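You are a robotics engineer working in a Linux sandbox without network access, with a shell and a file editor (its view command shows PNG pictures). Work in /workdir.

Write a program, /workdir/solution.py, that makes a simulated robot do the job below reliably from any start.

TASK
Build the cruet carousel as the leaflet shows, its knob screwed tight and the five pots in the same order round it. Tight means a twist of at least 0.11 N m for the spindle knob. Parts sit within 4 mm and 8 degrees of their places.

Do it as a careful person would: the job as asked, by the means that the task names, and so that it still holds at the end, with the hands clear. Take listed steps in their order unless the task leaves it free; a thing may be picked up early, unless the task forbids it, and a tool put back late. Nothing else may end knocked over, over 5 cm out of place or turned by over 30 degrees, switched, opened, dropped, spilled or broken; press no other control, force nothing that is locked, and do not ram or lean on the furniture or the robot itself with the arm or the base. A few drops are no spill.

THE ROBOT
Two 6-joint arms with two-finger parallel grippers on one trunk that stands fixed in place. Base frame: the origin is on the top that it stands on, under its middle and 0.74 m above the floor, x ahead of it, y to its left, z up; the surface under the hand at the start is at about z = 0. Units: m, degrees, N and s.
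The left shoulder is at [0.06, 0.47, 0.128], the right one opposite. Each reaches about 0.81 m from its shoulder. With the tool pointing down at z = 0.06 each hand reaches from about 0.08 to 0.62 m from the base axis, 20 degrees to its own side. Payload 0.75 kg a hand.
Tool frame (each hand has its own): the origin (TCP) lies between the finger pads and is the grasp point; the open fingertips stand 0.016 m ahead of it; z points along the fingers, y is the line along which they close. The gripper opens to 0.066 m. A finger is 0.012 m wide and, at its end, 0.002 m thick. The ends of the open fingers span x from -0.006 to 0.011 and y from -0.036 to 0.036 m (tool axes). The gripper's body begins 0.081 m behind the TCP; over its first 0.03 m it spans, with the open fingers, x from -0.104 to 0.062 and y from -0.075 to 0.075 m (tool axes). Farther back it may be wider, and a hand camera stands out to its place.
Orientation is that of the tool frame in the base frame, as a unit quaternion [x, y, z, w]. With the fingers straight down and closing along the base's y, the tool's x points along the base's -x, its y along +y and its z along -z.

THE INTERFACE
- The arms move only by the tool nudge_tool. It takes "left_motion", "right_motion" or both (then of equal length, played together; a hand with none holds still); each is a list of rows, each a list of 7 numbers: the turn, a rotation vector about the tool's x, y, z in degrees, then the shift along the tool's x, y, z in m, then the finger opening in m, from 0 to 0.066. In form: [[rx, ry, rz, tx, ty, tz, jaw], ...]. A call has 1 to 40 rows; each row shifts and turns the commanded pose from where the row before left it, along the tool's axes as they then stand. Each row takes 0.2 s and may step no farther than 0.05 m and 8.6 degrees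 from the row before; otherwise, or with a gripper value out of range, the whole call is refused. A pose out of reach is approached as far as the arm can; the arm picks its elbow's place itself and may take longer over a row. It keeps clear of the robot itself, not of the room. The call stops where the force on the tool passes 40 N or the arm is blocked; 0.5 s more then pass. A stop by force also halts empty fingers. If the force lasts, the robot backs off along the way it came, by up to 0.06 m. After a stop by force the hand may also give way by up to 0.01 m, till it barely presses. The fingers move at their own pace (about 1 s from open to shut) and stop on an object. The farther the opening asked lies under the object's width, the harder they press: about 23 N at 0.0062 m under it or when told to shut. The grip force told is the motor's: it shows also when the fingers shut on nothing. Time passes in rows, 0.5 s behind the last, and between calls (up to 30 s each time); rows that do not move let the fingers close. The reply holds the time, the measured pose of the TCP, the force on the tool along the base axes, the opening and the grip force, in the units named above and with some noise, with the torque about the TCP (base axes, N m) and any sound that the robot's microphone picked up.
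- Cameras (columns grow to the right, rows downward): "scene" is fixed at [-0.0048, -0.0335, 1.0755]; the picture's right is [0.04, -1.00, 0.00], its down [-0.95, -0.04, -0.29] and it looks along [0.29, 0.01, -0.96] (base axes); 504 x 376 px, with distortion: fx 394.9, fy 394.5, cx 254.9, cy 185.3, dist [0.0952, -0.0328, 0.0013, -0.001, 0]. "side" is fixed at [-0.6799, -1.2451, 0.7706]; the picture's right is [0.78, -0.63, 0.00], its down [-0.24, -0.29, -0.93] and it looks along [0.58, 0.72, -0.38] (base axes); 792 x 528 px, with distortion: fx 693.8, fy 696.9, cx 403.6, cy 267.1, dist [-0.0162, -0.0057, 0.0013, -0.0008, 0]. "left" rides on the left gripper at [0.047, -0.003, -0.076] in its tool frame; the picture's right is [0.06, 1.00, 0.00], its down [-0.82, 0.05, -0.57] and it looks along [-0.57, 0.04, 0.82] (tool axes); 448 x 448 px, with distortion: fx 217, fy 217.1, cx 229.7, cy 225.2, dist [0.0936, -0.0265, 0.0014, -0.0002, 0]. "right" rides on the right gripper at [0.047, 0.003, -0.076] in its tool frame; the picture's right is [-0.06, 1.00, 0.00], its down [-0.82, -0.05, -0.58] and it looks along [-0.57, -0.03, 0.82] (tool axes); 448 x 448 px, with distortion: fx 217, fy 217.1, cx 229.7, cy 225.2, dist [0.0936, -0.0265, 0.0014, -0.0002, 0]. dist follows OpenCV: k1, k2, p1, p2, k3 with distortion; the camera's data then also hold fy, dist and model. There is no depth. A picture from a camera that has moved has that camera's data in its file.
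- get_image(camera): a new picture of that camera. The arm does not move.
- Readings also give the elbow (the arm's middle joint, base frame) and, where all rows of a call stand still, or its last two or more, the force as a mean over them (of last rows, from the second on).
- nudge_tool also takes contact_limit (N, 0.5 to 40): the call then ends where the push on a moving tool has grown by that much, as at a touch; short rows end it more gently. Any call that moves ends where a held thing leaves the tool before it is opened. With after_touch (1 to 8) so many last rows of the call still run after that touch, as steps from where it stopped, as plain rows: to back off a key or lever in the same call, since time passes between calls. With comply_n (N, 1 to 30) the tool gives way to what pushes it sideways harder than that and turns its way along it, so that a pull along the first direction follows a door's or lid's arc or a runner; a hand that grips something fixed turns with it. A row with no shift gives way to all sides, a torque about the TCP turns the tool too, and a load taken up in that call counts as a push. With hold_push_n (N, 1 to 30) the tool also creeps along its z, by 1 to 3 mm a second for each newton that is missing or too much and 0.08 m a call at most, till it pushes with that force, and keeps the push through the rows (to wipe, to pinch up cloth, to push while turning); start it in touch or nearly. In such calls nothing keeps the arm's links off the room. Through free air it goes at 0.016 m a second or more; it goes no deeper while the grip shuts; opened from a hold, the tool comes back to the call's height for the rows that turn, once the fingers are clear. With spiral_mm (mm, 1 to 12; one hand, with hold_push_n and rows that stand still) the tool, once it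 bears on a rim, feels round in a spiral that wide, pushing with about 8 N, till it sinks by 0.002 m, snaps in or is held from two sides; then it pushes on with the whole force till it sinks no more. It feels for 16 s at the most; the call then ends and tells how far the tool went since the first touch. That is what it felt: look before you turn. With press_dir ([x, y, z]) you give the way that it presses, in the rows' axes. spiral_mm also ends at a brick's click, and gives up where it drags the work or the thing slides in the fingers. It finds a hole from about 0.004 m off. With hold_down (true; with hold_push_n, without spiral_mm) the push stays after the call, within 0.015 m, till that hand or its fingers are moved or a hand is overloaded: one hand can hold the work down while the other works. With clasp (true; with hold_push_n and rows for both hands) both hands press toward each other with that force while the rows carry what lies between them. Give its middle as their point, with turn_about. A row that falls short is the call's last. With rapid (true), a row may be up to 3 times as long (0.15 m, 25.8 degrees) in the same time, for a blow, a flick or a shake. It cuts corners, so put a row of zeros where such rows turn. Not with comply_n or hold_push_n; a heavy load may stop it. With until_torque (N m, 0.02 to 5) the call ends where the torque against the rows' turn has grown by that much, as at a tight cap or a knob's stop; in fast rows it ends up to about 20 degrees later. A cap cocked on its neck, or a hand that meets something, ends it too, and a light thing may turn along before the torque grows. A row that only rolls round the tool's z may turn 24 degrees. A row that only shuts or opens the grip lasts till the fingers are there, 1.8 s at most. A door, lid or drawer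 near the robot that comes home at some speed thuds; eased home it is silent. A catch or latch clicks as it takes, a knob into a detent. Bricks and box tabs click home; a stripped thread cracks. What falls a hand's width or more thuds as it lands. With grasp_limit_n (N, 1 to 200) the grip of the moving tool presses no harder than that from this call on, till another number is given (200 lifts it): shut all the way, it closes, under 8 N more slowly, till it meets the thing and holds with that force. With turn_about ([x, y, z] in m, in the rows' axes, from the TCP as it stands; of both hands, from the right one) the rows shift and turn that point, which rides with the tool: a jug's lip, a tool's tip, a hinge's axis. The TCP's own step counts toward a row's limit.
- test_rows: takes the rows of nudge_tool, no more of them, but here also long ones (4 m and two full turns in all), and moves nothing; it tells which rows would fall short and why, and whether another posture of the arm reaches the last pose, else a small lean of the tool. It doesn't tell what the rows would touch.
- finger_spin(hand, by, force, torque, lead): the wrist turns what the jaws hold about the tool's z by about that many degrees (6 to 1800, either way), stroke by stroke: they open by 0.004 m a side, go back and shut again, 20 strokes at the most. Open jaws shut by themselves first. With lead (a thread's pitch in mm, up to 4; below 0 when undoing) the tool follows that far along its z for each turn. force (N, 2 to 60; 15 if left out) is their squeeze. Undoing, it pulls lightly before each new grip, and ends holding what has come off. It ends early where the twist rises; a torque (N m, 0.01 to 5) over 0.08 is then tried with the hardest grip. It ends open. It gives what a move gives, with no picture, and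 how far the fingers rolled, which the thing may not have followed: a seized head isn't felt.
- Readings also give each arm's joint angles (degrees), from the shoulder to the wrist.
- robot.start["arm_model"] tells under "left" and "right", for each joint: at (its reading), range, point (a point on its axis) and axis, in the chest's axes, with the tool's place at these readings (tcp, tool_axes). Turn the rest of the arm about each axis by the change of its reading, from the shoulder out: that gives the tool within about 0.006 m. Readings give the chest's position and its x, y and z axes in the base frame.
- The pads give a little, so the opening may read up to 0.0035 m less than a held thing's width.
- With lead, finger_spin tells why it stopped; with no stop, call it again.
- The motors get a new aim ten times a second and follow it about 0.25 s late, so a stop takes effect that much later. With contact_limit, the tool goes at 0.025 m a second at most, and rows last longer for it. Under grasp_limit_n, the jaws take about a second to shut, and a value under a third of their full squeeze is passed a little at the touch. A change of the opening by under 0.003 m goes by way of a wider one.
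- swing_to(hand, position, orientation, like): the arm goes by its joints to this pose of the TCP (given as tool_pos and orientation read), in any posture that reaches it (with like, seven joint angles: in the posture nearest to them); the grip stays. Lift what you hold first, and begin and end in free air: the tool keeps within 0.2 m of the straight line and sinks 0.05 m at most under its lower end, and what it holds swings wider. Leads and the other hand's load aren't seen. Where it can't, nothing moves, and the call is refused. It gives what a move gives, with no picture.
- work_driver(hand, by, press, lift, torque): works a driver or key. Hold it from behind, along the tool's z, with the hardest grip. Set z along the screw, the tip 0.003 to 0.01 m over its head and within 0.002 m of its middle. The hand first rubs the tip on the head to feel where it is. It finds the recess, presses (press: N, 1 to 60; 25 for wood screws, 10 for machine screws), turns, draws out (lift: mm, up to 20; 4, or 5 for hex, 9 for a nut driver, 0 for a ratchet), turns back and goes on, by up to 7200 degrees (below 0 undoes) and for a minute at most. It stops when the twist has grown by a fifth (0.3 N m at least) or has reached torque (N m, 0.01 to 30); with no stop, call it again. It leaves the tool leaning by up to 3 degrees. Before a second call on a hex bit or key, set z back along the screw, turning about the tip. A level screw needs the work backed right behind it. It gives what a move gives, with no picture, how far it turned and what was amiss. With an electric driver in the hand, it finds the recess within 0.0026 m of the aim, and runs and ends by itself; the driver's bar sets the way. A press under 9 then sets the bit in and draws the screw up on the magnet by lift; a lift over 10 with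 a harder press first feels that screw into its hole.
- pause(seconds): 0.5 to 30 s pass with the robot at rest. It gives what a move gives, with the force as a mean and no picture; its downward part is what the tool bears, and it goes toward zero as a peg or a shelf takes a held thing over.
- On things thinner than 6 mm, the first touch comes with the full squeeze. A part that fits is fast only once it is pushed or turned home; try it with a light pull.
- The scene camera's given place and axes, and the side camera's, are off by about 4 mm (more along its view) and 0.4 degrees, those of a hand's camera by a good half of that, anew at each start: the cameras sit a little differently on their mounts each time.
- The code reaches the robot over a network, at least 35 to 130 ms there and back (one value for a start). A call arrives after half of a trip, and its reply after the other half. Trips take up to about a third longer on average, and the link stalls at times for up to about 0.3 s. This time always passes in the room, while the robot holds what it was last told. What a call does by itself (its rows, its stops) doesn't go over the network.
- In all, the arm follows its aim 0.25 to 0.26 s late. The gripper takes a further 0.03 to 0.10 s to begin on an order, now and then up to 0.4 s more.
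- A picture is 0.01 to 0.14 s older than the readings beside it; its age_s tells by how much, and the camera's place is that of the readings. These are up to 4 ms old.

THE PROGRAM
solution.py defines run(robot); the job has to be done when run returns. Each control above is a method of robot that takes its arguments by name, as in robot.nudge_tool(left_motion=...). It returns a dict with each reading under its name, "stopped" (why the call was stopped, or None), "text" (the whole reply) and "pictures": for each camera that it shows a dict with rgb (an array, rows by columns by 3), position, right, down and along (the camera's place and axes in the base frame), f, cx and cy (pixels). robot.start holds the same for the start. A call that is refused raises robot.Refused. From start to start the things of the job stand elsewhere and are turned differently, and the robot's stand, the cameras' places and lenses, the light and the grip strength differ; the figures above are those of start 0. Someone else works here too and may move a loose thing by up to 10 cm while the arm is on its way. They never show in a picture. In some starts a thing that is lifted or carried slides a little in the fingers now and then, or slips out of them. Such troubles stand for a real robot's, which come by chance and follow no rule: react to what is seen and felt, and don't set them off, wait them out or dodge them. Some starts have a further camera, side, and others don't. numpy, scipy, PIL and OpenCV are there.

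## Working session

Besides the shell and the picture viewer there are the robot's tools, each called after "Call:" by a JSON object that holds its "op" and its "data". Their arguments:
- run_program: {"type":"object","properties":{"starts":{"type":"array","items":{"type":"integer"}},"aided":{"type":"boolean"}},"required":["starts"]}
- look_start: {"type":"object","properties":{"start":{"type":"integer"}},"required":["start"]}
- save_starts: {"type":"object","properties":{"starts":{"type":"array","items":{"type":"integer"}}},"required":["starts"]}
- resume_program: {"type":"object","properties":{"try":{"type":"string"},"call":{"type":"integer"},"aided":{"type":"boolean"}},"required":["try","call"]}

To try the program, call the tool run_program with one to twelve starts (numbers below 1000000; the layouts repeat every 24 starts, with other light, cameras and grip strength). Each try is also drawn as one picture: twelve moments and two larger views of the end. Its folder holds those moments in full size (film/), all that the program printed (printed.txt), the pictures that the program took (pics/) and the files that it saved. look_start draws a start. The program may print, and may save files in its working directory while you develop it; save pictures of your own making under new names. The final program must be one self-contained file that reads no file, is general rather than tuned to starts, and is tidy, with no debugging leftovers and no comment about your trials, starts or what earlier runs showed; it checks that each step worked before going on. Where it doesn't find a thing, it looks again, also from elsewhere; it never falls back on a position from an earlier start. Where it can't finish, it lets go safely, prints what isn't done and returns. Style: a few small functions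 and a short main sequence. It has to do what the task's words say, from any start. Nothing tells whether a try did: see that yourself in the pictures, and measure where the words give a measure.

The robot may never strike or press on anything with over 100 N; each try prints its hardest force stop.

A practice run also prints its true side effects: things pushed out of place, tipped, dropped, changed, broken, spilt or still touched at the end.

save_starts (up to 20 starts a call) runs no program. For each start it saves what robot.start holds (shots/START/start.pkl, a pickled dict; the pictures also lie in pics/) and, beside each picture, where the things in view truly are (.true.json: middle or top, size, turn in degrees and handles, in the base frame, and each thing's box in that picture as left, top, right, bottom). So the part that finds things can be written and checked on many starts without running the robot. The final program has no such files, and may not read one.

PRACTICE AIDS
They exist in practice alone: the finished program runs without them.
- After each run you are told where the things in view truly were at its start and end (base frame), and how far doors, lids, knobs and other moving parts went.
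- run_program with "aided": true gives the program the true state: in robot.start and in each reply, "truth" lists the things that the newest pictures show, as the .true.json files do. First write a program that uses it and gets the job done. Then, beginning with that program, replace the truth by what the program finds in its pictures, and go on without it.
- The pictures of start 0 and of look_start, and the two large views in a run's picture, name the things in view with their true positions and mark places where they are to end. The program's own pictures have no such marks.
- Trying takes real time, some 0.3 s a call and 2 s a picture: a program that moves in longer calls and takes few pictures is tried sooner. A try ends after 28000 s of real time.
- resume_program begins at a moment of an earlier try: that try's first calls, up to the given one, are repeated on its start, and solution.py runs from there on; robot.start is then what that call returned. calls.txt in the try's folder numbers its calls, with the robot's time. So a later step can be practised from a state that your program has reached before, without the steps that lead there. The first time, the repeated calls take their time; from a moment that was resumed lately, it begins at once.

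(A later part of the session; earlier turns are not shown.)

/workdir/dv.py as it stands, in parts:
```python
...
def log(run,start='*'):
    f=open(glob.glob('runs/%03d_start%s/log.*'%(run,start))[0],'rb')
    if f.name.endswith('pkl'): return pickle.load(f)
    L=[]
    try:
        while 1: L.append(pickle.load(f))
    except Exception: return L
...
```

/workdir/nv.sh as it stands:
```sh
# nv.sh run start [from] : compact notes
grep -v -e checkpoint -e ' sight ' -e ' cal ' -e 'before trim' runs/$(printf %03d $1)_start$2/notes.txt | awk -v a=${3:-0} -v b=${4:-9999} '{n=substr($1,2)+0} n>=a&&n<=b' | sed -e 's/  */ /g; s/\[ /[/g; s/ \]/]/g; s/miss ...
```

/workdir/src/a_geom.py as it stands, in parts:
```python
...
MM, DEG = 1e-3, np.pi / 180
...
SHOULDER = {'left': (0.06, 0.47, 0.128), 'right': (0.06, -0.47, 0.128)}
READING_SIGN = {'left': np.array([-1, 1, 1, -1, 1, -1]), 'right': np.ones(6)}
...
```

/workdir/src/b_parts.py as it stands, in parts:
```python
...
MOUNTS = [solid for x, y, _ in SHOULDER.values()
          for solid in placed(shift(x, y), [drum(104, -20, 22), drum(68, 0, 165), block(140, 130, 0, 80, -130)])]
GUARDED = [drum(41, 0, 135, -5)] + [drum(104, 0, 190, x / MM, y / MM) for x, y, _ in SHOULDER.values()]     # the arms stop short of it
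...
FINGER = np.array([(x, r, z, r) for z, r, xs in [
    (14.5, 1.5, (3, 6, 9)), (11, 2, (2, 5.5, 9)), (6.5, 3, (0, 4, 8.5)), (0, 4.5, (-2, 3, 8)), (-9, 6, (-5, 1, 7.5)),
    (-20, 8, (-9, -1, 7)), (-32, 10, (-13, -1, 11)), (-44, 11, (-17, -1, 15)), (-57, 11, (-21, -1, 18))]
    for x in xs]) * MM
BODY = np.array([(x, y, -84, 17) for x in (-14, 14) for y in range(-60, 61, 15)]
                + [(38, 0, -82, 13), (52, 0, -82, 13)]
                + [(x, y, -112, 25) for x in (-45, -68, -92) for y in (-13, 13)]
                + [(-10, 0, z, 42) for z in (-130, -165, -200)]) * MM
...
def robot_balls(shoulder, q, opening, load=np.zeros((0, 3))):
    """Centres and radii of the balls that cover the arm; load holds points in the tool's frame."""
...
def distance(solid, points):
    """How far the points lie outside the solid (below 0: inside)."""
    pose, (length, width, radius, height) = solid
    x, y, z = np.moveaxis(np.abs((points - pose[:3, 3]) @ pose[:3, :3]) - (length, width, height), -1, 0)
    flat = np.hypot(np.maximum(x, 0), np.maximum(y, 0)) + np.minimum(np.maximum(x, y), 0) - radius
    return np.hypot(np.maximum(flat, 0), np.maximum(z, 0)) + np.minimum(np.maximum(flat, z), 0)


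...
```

```bash
cd /workdir && sh nv.sh 34 215 160 230 | cut -c1-120; sh nv.sh 34 215 262 292 | cut -c1-120; sh nv.sh 34 188 335 385 | cut -c1-120
```

```text
#160 hover error [-0.31 0.09 0.07][0.27 -0.78 0.61]
#161 put error [-0.73 -0.71 -0.67][1.02 -1.42 8.81]
#162 put again [-1.22 -0.65 0.12][1.4 -1.73 8.33]
#164 held roller 0.25 [0. -0. -0.][-0. 0. 0.]
#164 refit base 0.8432 440 [0.1 -0.24 0.07][0.3 0.15 -0.72]
#165 hover error [-0.03 0.01 0.03][-0.87 -0.37 0.58]
#166 put error [-0.83 -0.34 -0.03][1.04 0.35 7.33]
#167 put again [-0.69 -0.56 0.05][1.62 0.89 7.]
#169 held roller 0.291 [0.2 -7.43 -0.83][4.96 0.42 20.7]
#169 refit base 0.8289 409 [0.11 -0.16 -0.02][-0.22 0.04 -0.5]
#171 held roller 0.25 [0. 0. 0.][0. 0. -0.]
#171 refit base 0.7827 451 [0.41 -0.27 -0.1][-0.09 -0.54 -0.71]
#174 hover error [0.52 0.3 0.08][-0.06 0.39 -0.77]
#175 put error [0.04 -0.19 0.01][0.29 -0.01 -0.1]
#179 refit base 0.7218 381 [0.14 0.24 0.06][0.92 0.88 -0.25]
#179 seated roller 0.1812 [0.04 -0. 36.78][1.7 3.73 0.01] 36.78
#179 TROUBLE the roller does not sit in its place
#181 choice roller left 4.949 0.024 0.05639 True
#183 pick change [-0.08 -0.05 -6.6][-0.6 -0.82 -0.32]
#185 pick error [0.07 -0.05 -0.19][1.14 -0.32 0.27]
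#186 width 0.0218
#188 held roller 0.4957 [0.01 0.09 -0.11][-1.25 -0.56 1.11]
#188 refit base 0.6656 628 [0.12 -0.15 0.03][0.78 0.46 0.23]
#189 hover error [-0.13 0.02 -0.08][0.4 -0.2 -2.02]
#190 put error [0.17 0.06 0.18][0.31 -0.94 -0.6]
#194 refit base 0.6394 538 [0.24 -0.08 0.33][-0.14 0.11 0.]
#194 seated roller 0.5153 [-4.26 -2.75 -2.74][0.92 -0.78 -0.3] 5.756
#194 TROUBLE no fork is free
#194 TROUBLE no fork is free
#194 TROUBLE no fork is free
#196 refit base 0.6168 548 [0.41 -0.16 -0.42][0.2 -0.89 -0.88]
#198 choice roller left 4.929 0.024 24 True
#200 refit base 0.6455 409 [-0.03 0.08 -0.03][-1.66 -0.7 -0.7]
#200 pick change [88.18 -1.94 11.15][-3.03 -24.91 -7.85]
#200 TROUBLE the roller has been moved
#203 TROUBLE the roller is not where it was
#206 TROUBLE the roller is not where it was
#208 TROUBLE the roller is not where it was
#210 TROUBLE the roller is not where it was
#212 refit base 0.6159 565 [0.22 -0.34 0.24][1.87 1.3 -0.59]
#212 choice roller left 5.354 0.024 24.83 True
#214 pick change [0.02 0.04 3.09][0.12 -1.37 1.46]
#216 pick error [-0.11 -0.15 -0.09][0.26 -0.58 -0.25]
#217 width 0.0263
#219 held roller 0.5397 [0.34 -1.64 -0.97][3.91 0.43 6.]
#219 refit base 0.6744 519 [0.18 -0.17 1.36][-3.84 -0.9 -0.37]
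#221 hover error [0.16 -0.02 0.32][-0.39 0.16 -2.54]
#222 put error [-0.79 -0.16 0.08][-0.43 -2.45 5.76]
#223 put again [-0.92 -0.07 0.15][-0.28 -2.33 3.8]
#225 held roller 0.5548 [-0.33 -0.31 0.78][-1.01 0.07 -0.24]
#225 refit base 0.6532 519 [0.2 -0.12 -0.03][-0.36 0.16 -0.39]
#229 hover error [0.4 0.01 -0.55][-0.12 0.62 1.05]
#230 put error [-0.37 -0.27 -0.52][0.01 -1.15 3.15]
#263 refit platter 0.5204 319 [-0.34 -0.1 -1.58][2.58 -4.71 2.53]
#263 pick change [0.04 -0.06 6.26][0.16 -0.2 -0.15]
#265 pick error [0.02 -0.06 0.14][0.42 -0.7 0.57]
#266 width 0.0286
#268 held knob 0.5421 [0.92 2.48 0.][-0.12 -0.65 -0.13]
#268 refit platter 0.9368 459 [-0.05 -0.03 1.59][-2.38 3.9 -0.34]
#269 hover error [-0.14 0.14 0.04][-0.2 0.25 -0.26]
#270 put error [0.27 -0.07 0.09][-0.13 -0.08 3.13]
#271 put again [0.51 -0.29 0.23][0.9 0.19 0.02]
#275 refit platter 0.9532 534 [-0.35 0.21 0.11][-0.69 0.61 -0.97]
#275 seated knob 0.7691 [-4.66 3.07 -0.81][-0.42 -1.72 -0.06] 5.581
#275 TROUBLE the knob does not sit in its place
#277 refit platter 0.9564 550 [-0.42 0.09 -0.05][0.41 -0.01 -1.06]
#280 refit platter 0.8616 578 [0.59 -0.01 0.54][0.46 -1.17 -0.79]
#280 choice knob left 0.4803 0.03 0.001443 True
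#282 pick change [-0. 0.01 1.5][-0.07 0.16 -0.35]
#284 pick error [-0.04 0.1 0.22][0.01 0.72 -0.26]
#285 width 0.0273
#287 held knob 0.505 [-0.38 1.84 0.][0.47 -0.69 -0.08]
#287 refit platter 0.9772 527 [0.34 0.02 -0.21][-1.92 5.9 0.26]
#291 hover error [-0.35 0.21 -0.02][0.96 0.45 -1.93]
#292 put error [-0.02 -0.05 0.04][-0.7 -0.16 -0.77]
#335 choice pepper left 0.7227 0.046 9.855 True
#337 pick change [0.22 -0.1 6.5][0.69 -0.05 -0.29]
#339 pick error [0.01 -0.46 0.27][0.9 -1.04 2.26]
#340 width 0.0442
#342 held pepper 0.5966 [-0.16 0.14 0.03][-0.92 0.85 4.97]
#342 refit platter 0.9134 335 [0.59 0.12 -0.03][-1.13 -1.69 0.13]
#346 hover error [0.41 0.04 -0.32][-1.14 0.38 0.41]
#347 put error [0.18 -0.13 -0.04][0.36 -0.89 0.49]
#351 refit platter 0.9853 340 [0.15 0.3 0.12][0.47 1.31 -0.44]
#351 askew 0.6403 0.6701 [-13.38 17.15 -176.3][-4.4 4.83 5.34]
#351 seated pepper 0.6701 [-13.38 17.15 -176.3][-4.4 4.83 5.34] 14.06
#351 TROUBLE the pepper does not sit in its place
#355 refit platter 0.7158 461 [0.97 0.68 -0.04][-0.1 -0.49 0.05]
#355 choice pepper left 0.2092 0.046 0.335 True
#357 pick change [0.39 -0.13 5.29][5.02 -4.64 0.27]
#359 pick error [-0.04 0.03 0.07][-0.37 -1.96 1.39]
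#360 width 0.0446
#362 held pepper 0.6256 [-0.04 0.11 0.][-1.73 0.98 0.72]
#362 refit platter 0.9887 443 [0.06 -0.1 -0.03][-0.2 -0.97 1.1]
#364 hover error [-0.21 -0.26 -0.31][0.83 -0.31 0.07]
#365 put error [0.08 0.02 0.18][-0.74 0.71 -0.54]
#369 refit platter 0.765 349 [0.66 -0.1 -0.15][0.39 0.3 0.23]
#369 askew 0.5328 0.5527 [-14.21 -1.35 -51.96][-4.41 -4.44 4.54]
#369 seated pepper 0.5527 [-14.21 -1.35 -51.96][-4.41 -4.44 4.54] 13.78
#369 TROUBLE the pepper does not sit in its place
#374 choice pepper left 0.06741 0.046 0.5981 True
#377 refit platter 0.7683 410 [0.59 0.73 0.21][-0.09 0.75 -0.11]
#379 refit platter 0.699 495 [1.07 0.28 -0.12][-0.49 -0.35 0.39]
#379 choice pepper left 0.1177 0.046 0.292 True
#381 refit platter 0.685 546 [0.96 0.17 0.05][-0.05 0.38 0.27]
#381 pick change [0.1 -0.04 -1.83][1.34 -4.21 -0.48]
#383 pick error [-0.05 0.12 -0.23][-0.25 -0.13 0.23]
#384 width 0.0443
```

```bash
cd /workdir && cat > t86.py <<'E'
from wa import *
import re
names=['pole','drumL','drumR','boxL','boxR','ringL','ringR']
sol=list(GUARDED)+[MOUNTS[2],MOUNTS[5],MOUNTS[0],MOUNTS[3]]
ok=[]
for d in sorted(glob.glob('runs/0[23]*_start*/log.seq')):
    run,st=int(d[5:8]),d.split('start')[1].split('/')[0]
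    for e in log(run,st):
        if e['name']!='nudge_tool': continue
        side='left' if 'left_motion' in e['kw'] else 'right'
        q=np.array(e['r'][side+'_joint angles'])[[0,1,3,4,5,6]]*READING_SIGN[side]*DEG
        if e['r'][side+'_tool_pos'][0]>0.25: continue
        c,r=robot_balls(SHOULDER[side],q,e['r'][side+'_grip_width']); c,r=c[11:],r[11:]
        ds=[(distance(s,c)-r) for s in sol]; out=[(n,round(x.min()/MM),int(x.argmin())) for n,x in zip(names,ds) if x.min()<0.03]
        if "meet the robot" in e['r']['text']:
            if st!='208' or e['n'] in (131,200): print(st,e['n'],side,e['r'][side+'_tool_pos'],out)
        else: ok+=[(dd,n,i,st,e['n']) for n,dd,i in out]
for n in names: print(sorted(o for o in ok if o[1]==n)[:5])
print(len(FINGER),len(BODY))
E
python t86.py
```

```text
159 298 left [0.0779, 0.336, 0.0489] [('drumL', 0, 73), ('ringL', 18, 29)]
159 307 left [0.0778, 0.3347, 0.054] [('drumL', 3, 73), ('ringL', 22, 29)]
166 58 right [0.0721, -0.0412, 0.0306] [('pole', -3, 63)]
190 88 right [0.0719, -0.0392, 0.0402] [('pole', -4, 63)]
183 359 left [0.0777, 0.3346, 0.0519] [('drumL', 3, 73), ('ringL', 20, 29)]
189 352 left [0.0474, 0.3215, 0.0661] [('drumL', 3, 73)]
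189 360 left [0.0474, 0.3206, 0.0718] [('drumL', 1, 63)]
208 131 left [-0.0563, 0.371, 0.0433] [('drumL', 18, 73), ('boxL', 9, 29)]
208 200 left [-0.0575, 0.3676, 0.0812] [('drumL', 6, 73), ('boxL', 14, 38)]
[(-4, 'pole', 63, '190', 87), (-3, 'pole', 54, '198', 66), (-3, 'pole', 63, '166', 57), (-1, 'pole', 54, '174', 65), (-1, 'pole', 78, '191', 132)]
[(-10, 'drumL', 29, '208', 581), (-4, 'drumL', 73, '159', 317), (-3, 'drumL', 73, '159', 316), (-2, 'drumL', 63, '182', 312), (-2, 'drumL', 71, '179', 184)]
[(-24, 'drumR', 27, '208', 560), (-22, 'drumR', 27, '183', 61), (-18, 'drumR', 27, '167', 63), (-10, 'drumR', 63, '188', 432), (-9, 'drumR', 29, '167', 65)]
[(4, 'boxL', 29, '208', 251), (9, 'boxL', 29, '208', 130), (9, 'boxL', 29, '208', 157), (9, 'boxL', 29, '208', 166), (9, 'boxL', 29, '208', 175)]
[]
[(12, 'ringL', 29, '171', 188), (13, 'ringL', 29, '147', 162), (13, 'ringL', 29, '195', 153), (14, 'ringL', 2, '208', 138), (14, 'ringL', 29, '183', 368)]
[(11, 'ringR', 29, '190', 232), (12, 'ringR', 29, '190', 231), (13, 'ringR', 2, '166', 201), (15, 'ringR', 2, '166', 200), (29, 'ringR', 29, '190', 230)]
27 29
```

```bash
cd /workdir && wc -l src/*.py && cat src/b_parts.py
```

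```text
   139 src/a_geom.py
   169 src/b_parts.py
   191 src/c_arm.py
   390 src/d_plan.py
   375 src/e_see.py
   328 src/f_find.py
   297 src/g_look.py
   395 src/h_job.py
    57 src/x_log.py
    53 src/y_aided.py
  2394 total


# ---------------------------------------------------------------- the things (sizes in mm)

def drum(radius, low, high, x=0, y=0):
    """A solid: its pose and its half length, half width, corner radius and half height."""
    return shift(x * MM, y * MM, (low + high) / 2 * MM), np.array([0, 0, radius, (high - low) / 2]) * MM


def block(length, width, low, high, x=0, y=0):
    return (shift(x * MM, y * MM, (low + high) / 2 * MM),
            np.array([length / 2, width / 2, 0, (high - low) / 2]) * MM)


def corners(solid):
    """Points that span the solid."""
    pose, (length, width, radius, half) = solid
    x, y = np.cos(around(16) + 0.1), np.sin(around(16) + 0.1)
    rim = np.c_[radius * x + length * np.sign(x), radius * y + width * np.sign(y), 0 * x]
    return apply(pose, np.vstack([rim - half * UP, rim + half * UP]))


def placed(pose, solids):
    return [(pose @ own, size) for own, size in solids]


FORK_RADIUS, AXLE_HEIGHT, RING_RADIUS, PLATTER_HEIGHT, STUD_HEIGHT, LID_HEIGHT = 74.35, 31.7, 75.0, 43.7, 97.4, 39.0
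CRADLES = [(x, y + side) for x in (-45, -115) for y in (-80, 0, 80) for side in (-10, 10)]
TRAY = [block(330, 280, -20, 5), block(330, 6, 0, 12, 0, 137), block(330, 6, 0, 12, 0, -137),
        block(6, 280, 0, 12, 162, 0), block(6, 280, 0, 12, -162, 0)]
CRUET = [drum(23, 0, 60), drum(18, 60, 68), drum(14, 68, 86), drum(25, 77, 86)]
SHAKER = [drum(23, 0, 53), drum(20, 53, 64)]
SOLIDS = {
    'base': [drum(100, -20, 17.6), drum(6, 0, 102)] + [
        solid for angle in around(6) for solid in placed(rot(Z, angle), [block(25.5, 14.6, 0, 39.2, FORK_RADIUS)])],
    'roller': [drum(12, -5.5, 5.5), drum(2.5, -15, 15)],
    'platter': [drum(110, 0, 12), drum(16, 0, 46)],
    'knob': [drum(11, 0, 14), drum(15, 14, 28)],
    'vinegar': CRUET, 'soy': CRUET, 'pepper': SHAKER, 'salt': SHAKER,
    'chilli': [drum(23, 0, 46)],
    'lid': [drum(23.5, 0, 12), drum(7.5, 12, 28)],
    'roller tray': TRAY + [block(14.6, 5.4, 0, 26, x, y) for x, y in CRADLES],
    'platter tray': TRAY,
    'leaflet': placed(rot(Y, 28 * DEG), [block(200, 420, -30, 310, 100)]),
}
POLE = drum(50, 0, 40, -5), drum(36, 0, 130, -5), *placed(shift(-0.01, 0, 0.12) @ rot(Y, -19 * DEG), [drum(24, 0, 700)])
MOUNTS = [solid for x, y, _ in SHOULDER.values()
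          for solid in placed(shift(x, y), [drum(104, -20, 22), drum(68, 0, 165), block(140, 130, 0, 80, -130)])]
GUARDED = [drum(41, 0, 135, -5)] + [drum(104, 0, 190, x / MM, y / MM) for x, y, _ in SHOULDER.values()]     # the arms stop short of it
POTS = ('vinegar', 'soy', 'salt', 'pepper', 'chilli')      # clockwise from above, as in the leaflet
WEIGHT = {'platter': 1.5, **dict.fromkeys(POTS, 0.6)}       # roughly, against one another
WHEEL_TURNS = (90, 80, 100, 70, 110, 60, 120, 50, 130)
LEANS = (0, 10, -10, 20, -20, 30, -30, 40, -40, 50, -50, 90, -90)

# Where a part is gripped: height on its axis, width there, how far ahead of the TCP that point lies,
# the opening before the grip, and the angles between the fingers and the part's axis.
GRIPS = {
    'roller': (0, 24, 8, 38, WHEEL_TURNS),
    'platter': (32, 32, 2, 60, (0, 10, 20, 30)),
    'knob': (21, 30, 5, 50, LEANS),
    'vinegar': (43, 46, 2, 66, LEANS), 'soy': (43, 46, 2, 66, LEANS),
    'salt': (40, 46, 2, 66, LEANS), 'pepper': (40, 46, 2, 66, LEANS),
    'chilli': (34, 46, 5, 66, LEANS),
    'lid': (23, 15, 9, 40, LEANS[:7]),
}
# A part that has fallen on its head is gripped like this, and set down at the tilt from which it falls on by itself.
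RIGHTING_GRIPS = {
    'knob': (7, 21.5, 5, 42, (140, -140, 150, -150, 130, -130, 160, -160)),
    'lid': (6.5, 47, 4, 66, (90, -90, 100, -100, 80, -80, 110, -110)),
}
RIGHTING_TILT = {'knob': 108, 'lid': 55}


@dataclass(eq=False)
class Thing:
    kind: str
    pose: np.ndarray
    seat: 'Seat' = None
    sightings: int = 1
    troubles: int = 0

    @property
    def fitted(self):
        return self.seat is not None

    @property
    def middle(self):
        return self.solids[0][0][:3, 3]

    @property
    def solids(self):
        return placed(self.pose, SOLIDS[self.kind])


@dataclass(eq=False)
class Grip:
    """The tool's pose in the part's frame, the part's width there and the opening to come with."""
    pose: np.ndarray
    width: float
    opening: float
    cost: float
    drops: tuple = (0,)     # how many mm above its seat the part may be let go


def grips_of(kind):
    grips = []
    for height, width, depth, opening, angles in [table[kind] for table in (GRIPS, RIGHTING_GRIPS) if kind in table]:
        pads = shift(-3 * MM, 0, -depth * MM)
        grips += [Grip(shift(z=height * MM) @ rot(Y, -angle * DEG) @ DOWN @ pads, width * MM, opening * MM,
                       abs(abs(angle) - angles[0]) / 20) for angle in angles]
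    if kind == 'roller':    # in a tight place: by the wheel's faces, the fingertips just above the axle
        grips.append(Grip(rot(X, np.pi / 2) @ shift(-5.5 * MM, 0, -19 * MM), 11 * MM, 22 * MM, 2.0, (0, 6)))
    return grips


def surface_points(solids):
    """Points on the rims and the underside of round solids."""
    points = []
    for pose, (_, _, radius, half) in solids:
        for r, z in product(np.arange(radius, 0, -0.015), np.linspace(-half, half, 2 + int(half / 0.015))):
            angles = around(max(8, int(r * 2 * np.pi / 0.012)))
            points.append(apply(pose, np.stack([r * np.cos(angles), r * np.sin(angles), z + 0 * angles], 1)))
    return np.vstack(points)


# The robot as balls (x, y, z, radius): a finger from its inner face, the hand in the tool's frame, the links.
FINGER = np.array([(x, r, z, r) for z, r, xs in [
    (14.5, 1.5, (3, 6, 9)), (11, 2, (2, 5.5, 9)), (6.5, 3, (0, 4, 8.5)), (0, 4.5, (-2, 3, 8)), (-9, 6, (-5, 1, 7.5)),
    (-20, 8, (-9, -1, 7)), (-32, 10, (-13, -1, 11)), (-44, 11, (-17, -1, 15)), (-57, 11, (-21, -1, 18))]
    for x in xs]) * MM
BODY = np.array([(x, y, -84, 17) for x in (-14, 14) for y in range(-60, 61, 15)]
                + [(38, 0, -82, 13), (52, 0, -82, 13)]
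                + [(x, y, -112, 25) for x in (-45, -68, -92) for y in (-13, 13)]
                + [(-10, 0, z, 42) for z in (-130, -165, -200)]) * MM
UPPER_BALLS = np.array([(0, 0, z, 40) for z in (170, 210, 250, 295)] + [(60, 0, 300, 45)]) * MM
FORE_BALLS = np.array([(0, 0, z, 42) for z in range(50, 300, 45)]) * MM


def robot_balls(shoulder, q, opening, load=np.zeros((0, 3))):
    """Centres and radii of the balls that cover the arm; load holds points in the tool's frame."""
    finger = FINGER + (0, opening / 2, 0, 0)
    hand = np.vstack([finger, finger * (1, -1, 1, 1), BODY, np.c_[load, np.zeros(len(load))]])
    groups = UPPER_BALLS, FORE_BALLS, hand
    centres = [apply(frame, balls[:, :3]) for frame, balls in zip(links(shoulder, q), groups)]
    return np.concatenate(centres, -2), np.vstack(groups)[:, 3]


def distance(solid, points):
    """How far the points lie outside the solid (below 0: inside)."""
    pose, (length, width, radius, height) = solid
    x, y, z = np.moveaxis(np.abs((points - pose[:3, 3]) @ pose[:3, :3]) - (length, width, height), -1, 0)
    flat = np.hypot(np.maximum(x, 0), np.maximum(y, 0)) + np.minimum(np.maximum(x, y), 0) - radius
    return np.hypot(np.maximum(flat, 0), np.maximum(z, 0)) + np.minimum(np.maximum(flat, z), 0)


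def clearance(centres, radii, solids, enough=0.025):
    """The least gap between the solids and each set of balls, up to the given gap."""
    order = np.resize(np.arange(len(radii)), (-(-len(radii) // 9), 9))       # boxes of nine balls are tested first
    centres, radii = centres[:, order], radii[order]
    low, high = (centres - radii[..., None]).min(2) - enough, (centres + radii[..., None]).max(2) + enough
    lowest, highest, gap = low.min((0, 1)), high.max((0, 1)), np.full(low.shape[:2], enough)
    for pose, size in solids:
        extent = np.abs(pose[:3, :3]) @ (size[0] + size[2], size[1] + size[2], size[3])
        least, most = pose[:3, 3] - extent, pose[:3, 3] + extent
        if np.all(lowest < most) and np.all(highest > least):
            i, j = np.nonzero(np.all((low < most) & (high > least), 2))
            if len(i):
                gap[i, j] = np.minimum(gap[i, j], (distance((pose, size), centres[i, j]) - radii[j]).min(1))
    return gap.min(1)
```

```bash
cd /workdir && cat src/d_plan.py
```

```text
# ---------------------------------------------------------------- planning

TALLEST = 0.105         # no loose thing stands higher
NEAREST_CORNER = 0.71, 0.555        # the table's far left corner is taken to be this near till it has been seen
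JOINT_PACE = np.array([0.5, 0.5, 0.35, 0.2, 0.25, 0.12])       # rough tool travel for a radian of each joint


@dataclass(eq=False)
class Seat:
    """A place for a part, in the frame of the thing that holds it (None: the table)."""
    holder: Thing
    local: np.ndarray
    cost: float = 0.0

    @property
    def pose(self):
        return self.holder.pose @ self.local if self.holder else self.local


@dataclass(eq=False)
class Choice:
    """One way to take a part to a seat; pick is the tool's pose at the part."""
    thing: Thing
    arm: Arm
    grip: Grip
    pick: np.ndarray
    seat: Seat
    cost: float


class World:
    """The arms and the things, as last seen."""

    def __init__(self, robot):
        self.robot, self.things, self.missed = robot, [], None
        self.troubled = set()                       # the kinds of which a part may have fallen over
        self.arms = [Arm(robot, side) for side in SHOULDER]
        self.corner = np.array(NEAREST_CORNER)
        self.chance = np.random.default_rng(0)
        self.screwed, self.tight = 0.0, False       # how far the knob has been turned, and whether that is enough

    @property
    def clock(self):
        return max(arm.reply['t'] for arm in self.arms)

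    @property
    def stand(self):
        """The robot's fixed parts, which lie off their places by as much as the scene camera errs."""
        return placed(shift(*np.mean([arm.errors[14:16] for arm in self.arms], 0) * (0.7, 0.95)), list(POLE) + MOUNTS)

    def all(self, *kinds):
        return [thing for thing in self.things if thing.kind in kinds]

    def one(self, kind):
        if not self.all(kind):
            raise Failed(f'the {kind} was not found')
        return self.all(kind)[0]

    def loose(self, *kinds):
        return [thing for thing in self.all(*kinds) if not thing.fitted and all(thing is not arm.held for arm in self.arms)]

    def fitted(self, kind):
        return next((thing for thing in self.all(kind) if thing.fitted), None)

    @property
    def holders(self):
        """The base and the loose platter, or the platter alone once it covers the base."""
        return [self.fitted('platter')] if self.fitted('platter') else [self.one('base'), self.one('platter')]

    def wanted(self, kind):
        """How many parts of that kind are still to be fitted."""
        return (6 if kind == 'roller' else 1) - sum(thing.fitted for thing in self.all(kind))

    def missing(self, kinds):
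        return [kind for kind in kinds if len(self.loose(kind)) < self.wanted(kind)]

    def record(self, seen):
        """Notes a sighting, as a new thing or as one known near there."""
        for thing in self.loose(seen.kind):
            if norm(thing.middle - seen.middle) < 0.018:
                thing.pose, thing.sightings = seen.pose, thing.sightings + 1
                return thing
        self.things.insert(0, seen)
        return seen

    def move(self, holder, pose):
        """Gives the thing a new pose; what is fitted to it goes along."""
        change, holder.pose = pose @ inv(holder.pose), pose
        for thing in self.things:
            if thing.fitted and thing.seat.holder is holder:
                self.move(thing, change @ thing.pose)

    def slide(self, holder, pose):
        """As move, but what the thing is fitted to is shifted along."""
        if holder.fitted:
            self.move(holder.seat.holder, shift(*(pose - holder.pose)[:2, 3]) @ holder.seat.holder.pose)
        self.move(holder, pose)

    def nearest_arm(self, place):
        return min(self.arms, key=lambda arm: norm(arm.shoulder - place))

    def other(self, arm):
        return self.arms[arm is self.arms[0]]

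    def solids(self, *but):
        """What stands in the way. Walls rise behind the table's far and left edges, a post behind its near left corner."""
        held = [arm.held for arm in self.arms]
        far, left = self.corner / MM + 110
        room = [block(4000, 4000, -100, 0), block(200, 4000, 0, 2000, far), block(4000, 200, 0, 2000, 0, left),
                block(300, 200, 0, 2000, far - 1110, left - 60)]
        return room + self.stand + [solid for thing in self.things
                                    if thing not in but and thing not in held for solid in thing.solids]

    def gaps(self, arm, q, opening, load=np.zeros((0, 3)), but=()):
        """The arm's clearance in each posture; far below 0 for those out of reach."""
        gap, good = np.full(len(q), -1.0), in_range(q)
        if good.any():
            gap[good] = clearance(*robot_balls(arm.shoulder, q[good], opening, load), self.solids(*but))
        return gap


def strain(q):
    """A cost for postures near the end of a joint's range."""
    slack = np.minimum(q - JOINT_MIN, JOINT_MAX - q) / DEG
    return np.nan_to_num(np.sum(np.clip(1 - slack / 20, 0, 1) ** 2, -1) * 2, nan=np.inf)


def travel_between(a, b):
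    return norm((a - b) * JOINT_PACE, axis=-1)


def legs_through(arm, waypoints):
    """Dense joint angles through the waypoints. A held part keeps its axis as level as it is at the ends."""
    legs = [np.linspace(a, b, int(travel_between(a, b) / 0.008) + 2) for a, b in zip(waypoints, waypoints[1:])]
    if arm.held and arm.held.kind != 'roller':
        for i, leg in enumerate(legs):
            tools = tool_at(arm.shoulder, leg)
            axes = (tools @ arm.in_hand)[:, :3, Z]
            if min(axes[0, Z], axes[-1, Z]) > 0.95:
                wanted = np.linspace(axes[0], axes[-1], len(leg))
                wrists = moved(tools @ shift(z=-HAND), np.c_[turn_between(axes, wanted), np.zeros((len(leg), 3))])
                legs[i] = joints_for(arm.shoulder, wrists @ shift(z=HAND))
    return legs


def is_clear(world, arm, legs, margin):
    """Whether the way keeps the margin and passes over all that may stand unseen; both may shrink toward its ends."""
    path = np.vstack(legs)
    steps = travel_between(path[1:], path[:-1])
    if not np.all(steps < 0.04):
        return False
    centres, radii = robot_balls(arm.shoulder, path, max(arm.width, arm.jaw), arm.load)
    tools, lowest = tool_at(arm.shoulder, path), (centres[..., Z] - radii).min(1)
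    if np.any(lowest < np.minimum(np.minimum(*(lowest[i] + apart(tools, tools[i]) - 0.025 for i in (0, -1))), TALLEST)):
        return False
    gap = clearance(centres, radii, world.solids())
    run = np.r_[0, np.cumsum(steps)]
    needed = np.minimum(min(gap[0], 0.01) + 0.15 * run, min(gap[-1], 0.01) + 0.15 * (run[-1] - run)) - 1.5 * MM
    return np.all(gap >= np.minimum(needed, margin))


def ways_between(world, arm, start, goal):
    """Waypoints to try: none, then ever higher ones over both ends, then random detours."""
    def raised(q, height, outward):
        step = height * np.r_[outward * np.cos(q[0]), outward * np.sin(q[0]), 1]
        return joints_for(arm.shoulder, shift(*step) @ tool_at(arm.shoulder, q), stretch=True)

    heights, chance = (0, 0.03, 0.06, 0.1, 0.15, 0.22), world.chance
    for pair, outward in product(sorted(product(heights, heights), key=sum), (0, 0.8)):
        yield [raised(q, height, outward) for q, height in zip((start, goal), pair) if height]
    for _ in range(120):
        a, b = (raised(q, chance.uniform(0.02, 0.18), chance.uniform(-0.6, 1.1)) for q in (start, goal))
        via = a + (b - a) * chance.uniform(0.2, 0.8) + chance.normal(size=6) * (15, 12, 15, 0, 0, 0) * DEG
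        via[4] += np.sum((a + b)[[1, 2, 4]]) / 2 - np.sum(via[[1, 2, 4]])
        if arm.held and in_range(via):
            pose = tool_at(arm.shoulder, via)
            axes = (tool_at(arm.shoulder, np.array([via, b])) @ arm.in_hand)[:, :3, Z]
            via = joints_for(arm.shoulder, moved(pose, np.r_[turn_between(*axes) * (axes[1, Z] > 0.95), 0, 0, 0]), True)
        yield [a, via, b]


def route(world, arm, start, goal):
    """The legs of a free way from one posture to another."""
    for margin in (0.02, 0.01) if in_range(goal) else ():
        for way in ways_between(world, arm, start, goal):
            if all(map(in_range, way)):
                legs = legs_through(arm, [start] + way + [goal])
                if is_clear(world, arm, legs, margin):
                    return legs
    raise Failed(f'no free way for the {arm.side} arm')


def paced(shoulder, leg, stride):
    """Picks from a dense leg one posture for each row, so that the tool starts and stops gently."""
    tools = tool_at(shoulder, leg)
    change = difference(tools[1:], tools[:-1])
    run = np.r_[0, np.cumsum(np.maximum(norm(change[:, 3:], axis=1), norm(change[:, :3], axis=1) * stride / (7.5 * DEG)))]
    count = int(np.ceil(run[-1] / stride)) + 1
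    strides = np.minimum(1, 0.5 * np.minimum(np.arange(count) + 1, count - np.arange(count)))
    stops = np.cumsum(strides) / strides.sum() * run[-1]
    return np.stack([np.interp(stops, run, angles) for angles in leg.T], 1)


def travel(world, arm, goal, lead_in=np.zeros((0, 6))):
    """Takes the arm to the goal posture by a free way, after the given first rows."""
    try:
        legs = route(world, arm, lead_in[-1] if len(lead_in) else arm.q, goal)
    except Failed:      # from a tight place the hand first draws straight back, or lifts its load
        lead_in = arm.line(shift(z=0.06) @ arm.tool if arm.held else arm.tool @ shift(z=-0.05))
        legs = route(world, arm, lead_in[-1], goal)
    if not len(lead_in):
        arm.restore_aim()
    stride = 0.03 if arm.held and arm.held.kind != 'roller' else 0.042
    arm.follow(np.vstack([lead_in] + [paced(arm.shoulder, leg, stride) for leg in legs]))


def park(world, arm):
    if travel_between(arm.q, PARKED) > 0.1:
        travel(world, arm, PARKED)


def viewpoint(world, arm, target, range_, near, slant):
    """The free posture nearest to the given one from which the hand's camera sees the target, if asked at a slant."""
    target = np.asarray(target, float)
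    bearing = np.arctan2(*(target - arm.shoulder)[[Y, X]])
    lean, roll, far = map(np.array, zip(*product(np.arange(-30, 61, 10), np.arange(-150, 151, 15), (1, 1.15, 1.4))))
    sight = arm.mount[:3, 3] + range_ * far[:, None] * (-np.sin(8 * DEG), 0, np.cos(8 * DEG))
    tools = shift(*target) @ rot(Z, bearing) @ rot(Y, -lean * DEG) @ DOWN @ rot(Z, roll * DEG) @ shift(*-sight.T)
    q = joints_for(arm.shoulder, tools)
    steepness = np.arccos(np.clip(-np.sum(tools[:, Z, :3] * (-np.sin(8 * DEG), 0, np.cos(8 * DEG)), 1), -1, 1))
    cost = np.abs(lean) / 60 if slant is None else np.abs(steepness - slant) / (6 * DEG)
    cost += travel_between(q, near) * 10 + strain(q) + 3 * (far - 1)
    cost += 80 * np.clip(TALLEST + 0.015 - tools[:, Z, 3], 0, None)
    best = np.argsort(cost)[:120]
    best = best[world.gaps(arm, q[best], WIDE) > 0.02]
    if not len(best):
        raise Failed(f'the {arm.side} arm has no view of the place')
    return q[best[0]]


# ---------------------------------------------------------------- choosing a grip

HOVER = {'roller': 0.023, 'platter': 0.068, 'knob': 0.011, 'lid': 0.016}
BACK_OFF = 0.055
AWKWARD = 12            # a cost above which other ways are tried


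def hover_height(kind):
    return HOVER.get(kind, 0.018)


def turned_poses(kind, pose):
    """All poses in which the round part looks the same."""
    poses = pose @ rot(Z, around(48 if kind == 'roller' else 24))
    return np.vstack([poses, poses @ DOWN]) if kind == 'roller' else poses


def stand_costs(world, arm, thing, grip, tools, opening, but):
    """What it costs to have the tool at these poses, to lift it from there and to back off from there."""
    cost, good = np.full(len(tools), np.inf), np.flatnonzero(tools[:, Z, Z] < -0.5)
    q = joints_for(arm.shoulder, tools[good])
    above = joints_for(arm.shoulder, shift(z=hover_height(thing.kind)) @ tools[good])
    good, q, above = (a[in_range(q) & in_range(above)] for a in (good, q, above))
    if not len(good):
        return cost
    gap = np.minimum(world.gaps(arm, q, opening, but=but), world.gaps(arm, above, grip.width, but=but))
    for back in (0.3, 0.6, 1):
        behind = joints_for(arm.shoulder, tools[good] @ shift(z=-back * BACK_OFF), stretch=True)
        gap = np.minimum(gap, world.gaps(arm, behind, opening, but=but))
    lean = np.arccos(np.clip(-tools[good, Z, Z], -1, 1))
    tight = np.where(gap > 0.5 * MM, 12 * np.exp(-gap / (2 * MM)) + np.exp(-gap / (8 * MM)), np.inf)
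    intrusion = -clearance(*robot_balls(SHOULDER[arm.side], q - arm.errors[:6], opening), GUARDED, enough=0.0)
    cost[good] = tight + 600 * intrusion + strain(q) + strain(above) + (lean / (25 * DEG)) ** 2 + 0.2 * np.abs(q[:, 5])
    return cost


def best_put(world, arm, thing, grip, seats, near=None):
    """The cheapest way to hold the gripped thing in one of the seats, or just above: cost, seat and the tool's pose."""
    ends = np.array([turned_poses(thing.kind, seat.pose) for seat in seats])
    tools = ends.reshape(-1, 4, 4) @ grip.pose
    outward = (ends - world.one('base').pose)[..., :2, 3].reshape(-1, 2)
    camera_outside = np.sum(tools[:, :2, X] * outward, 1).clip(-0.07, 0.07) / 0.07
    cost = np.repeat([seat.cost for seat in seats], ends.shape[1]) + camera_outside
    if near is not None:
        cost += np.minimum(norm(difference(tools, near)[:, :3], axis=1) / (5 * DEG), 4)
    but, best = [thing] + [world.one('base')] * (thing.kind == 'platter'), (np.inf, seats[0], tools[0])
    for drop in grip.drops:
        if best[0] > cost.min() + 3 + drop:
            raised = shift(z=drop * MM) @ tools
            total = cost + drop + stand_costs(world, arm, thing, grip, raised, grip.width + 0.008, but)
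            i = np.argmin(total)
            best = min(best, (total[i], seats[i // ends.shape[1]], raised[i]), key=lambda entry: entry[0])
    return best


def choices(world, thing, seats, arms=None):
    """Ways to take the thing to one of the seats, the best first."""
    found, poses = [], turned_poses(thing.kind, thing.pose)
    for arm, grip in product(arms or world.arms, grips_of(thing.kind)):
        picks = poses @ grip.pose
        costs = stand_costs(world, arm, thing, grip, picks, grip.opening, [thing])
        if np.isfinite(costs).any():
            costs += thing.troubles * world.chance.uniform(0, 1.5, len(costs))
            cost, seat, _ = best_put(world, arm, thing, grip, seats)
            if np.isfinite(cost):
                found.append(Choice(thing, arm, grip, picks[np.argmin(costs)], seat, grip.cost + costs.min() + cost))
    return sorted(found, key=lambda choice: choice.cost)


def tilted(kind, degrees, turns):
    """Poses in which the tilted part just touches the floor, with its middle over the origin."""
    (r, z), sine, cosine = SHAPES[kind].profile.T, np.sin(degrees * DEG), np.cos(degrees * DEG)
    return rot(Z, turns) @ shift(-(z.min() + z.max()) / 2 * sine, 0, np.max(r * sine - z * cosine)) @ rot(Y, degrees * DEG)


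def free_spots(world, thing, count=4):
    """Seats on the bare table, near its middle and well away from everything else."""
    hub = world.one('base').pose[:3, 3]
    spots = np.array([(x, y, 0.012) for x in np.arange(0.07, 0.52, 0.02) for y in np.arange(-0.2, 0.46, 0.02)])
    room = np.min([distance(solid, spots) for solid in world.solids(thing)[1:]], 0)
    cost = 20 * np.abs(spots[:, Y]) + 8 * spots[:, X] + 100 * np.clip(0.075 - room, 0, None)
    cost[(room < 0.035) | (norm(spots - hub, axis=1) < 0.145)] = np.inf
    seats = []
    while len(seats) < count and np.isfinite(cost).any():
        spot = spots[np.argmin(cost)]
        seats.append(Seat(None, shift(*spot[:2]), cost.min() / 2))
        cost[norm(spots - spot, axis=1) < 0.06] = np.inf
    if thing.kind == 'roller':
        poses = tilted('roller', 90, around(6) / 2)
    elif thing.pose[Z, Z] < -0.4 and thing.kind in RIGHTING_TILT:
        poses = tilted(thing.kind, RIGHTING_TILT[thing.kind], around(8))
    else:
        poses = [np.eye(4)] + list(tilted(thing.kind, 90, around(6))) * int(thing.pose[Z, Z] < 0.4)
    return [Seat(None, seat.local @ pose, seat.cost) for seat in seats for pose in poses]


def by_relay(world, thing, seats):
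    """First legs of ways that set the thing down on the table and grip it anew, to fit it or else to stand it up.

    Each costs as much as both legs.
    """
    start, found = thing.pose, []
    for spot in free_spots(world, thing, 4 if start[Z, Z] > 0.9 else 2):
        for first in choices(world, thing, [spot])[:1]:
            thing.pose, upright = spot.pose, Seat(None, shift(*spot.pose[:2, 3]), 20)
            for second in choices(world, thing, seats if thing.kind == 'roller' or spot.pose[Z, Z] > 0.9 else [upright])[:1]:
                first.cost += second.cost
                found.append(first)
            thing.pose = start
    return sorted(found, key=lambda choice: choice.cost)


def ways_for(world, thing, seats):
    """Ways to the seats, the best first: straight there or, if that is awkward, by way of the table."""
    found = choices(world, thing, seats)
    if not found or found[0].cost - found[0].seat.cost > AWKWARD:
        found = sorted(found + by_relay(world, thing, seats), key=lambda choice: choice.cost)
    return found


def next_move(world, thing, seats):
    """The move that brings the thing nearer to its seat; it may be that of a loose neighbour which is in the way."""
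    found = ways_for(world, thing, seats)
    if not found or found[0].cost - found[0].seat.cost > AWKWARD:
        everything = world.things
        loose = [other for other in world.all(*GRIPS) if not other.fitted and other is not thing]
        world.things = [other for other in everything if other not in loose]
        freed = ways_for(world, thing, seats)
        world.things = everything
        if loose and freed and (not found or freed[0].cost < found[0].cost - 6):
            arm, stands = freed[0].arm, freed[0].pick @ shift(z=-BACK_OFF * np.linspace(0, 1, 4))
            balls = robot_balls(arm.shoulder, joints_for(arm.shoulder, stands, stretch=True), freed[0].grip.opening)
            gap, other = min(((clearance(*balls, other.solids).min(), other) for other in loose), key=lambda pair: pair[0])
            if gap < 4 * MM:
                found = choices(world, other, free_spots(world, other))[:1] + found
    if not found:
        raise (Failed if thing.troubles < 4 else Stuck)(f'no grip on the {thing.kind} is free')
    return found[0]


def fork_seats(base):
    seat = shift(FORK_RADIUS * MM, 0, AXLE_HEIGHT * MM) @ rot(Y, np.pi / 2)
    return [Seat(base, rot(Z, angle) @ seat) for angle in around(6)]


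def ring_seats(platter):
    """The five rings, clockwise from above."""
    return [Seat(platter, rot(Z, -angle) @ shift(RING_RADIUS * MM, 0, 6 * MM)) for angle in around(5)]
```

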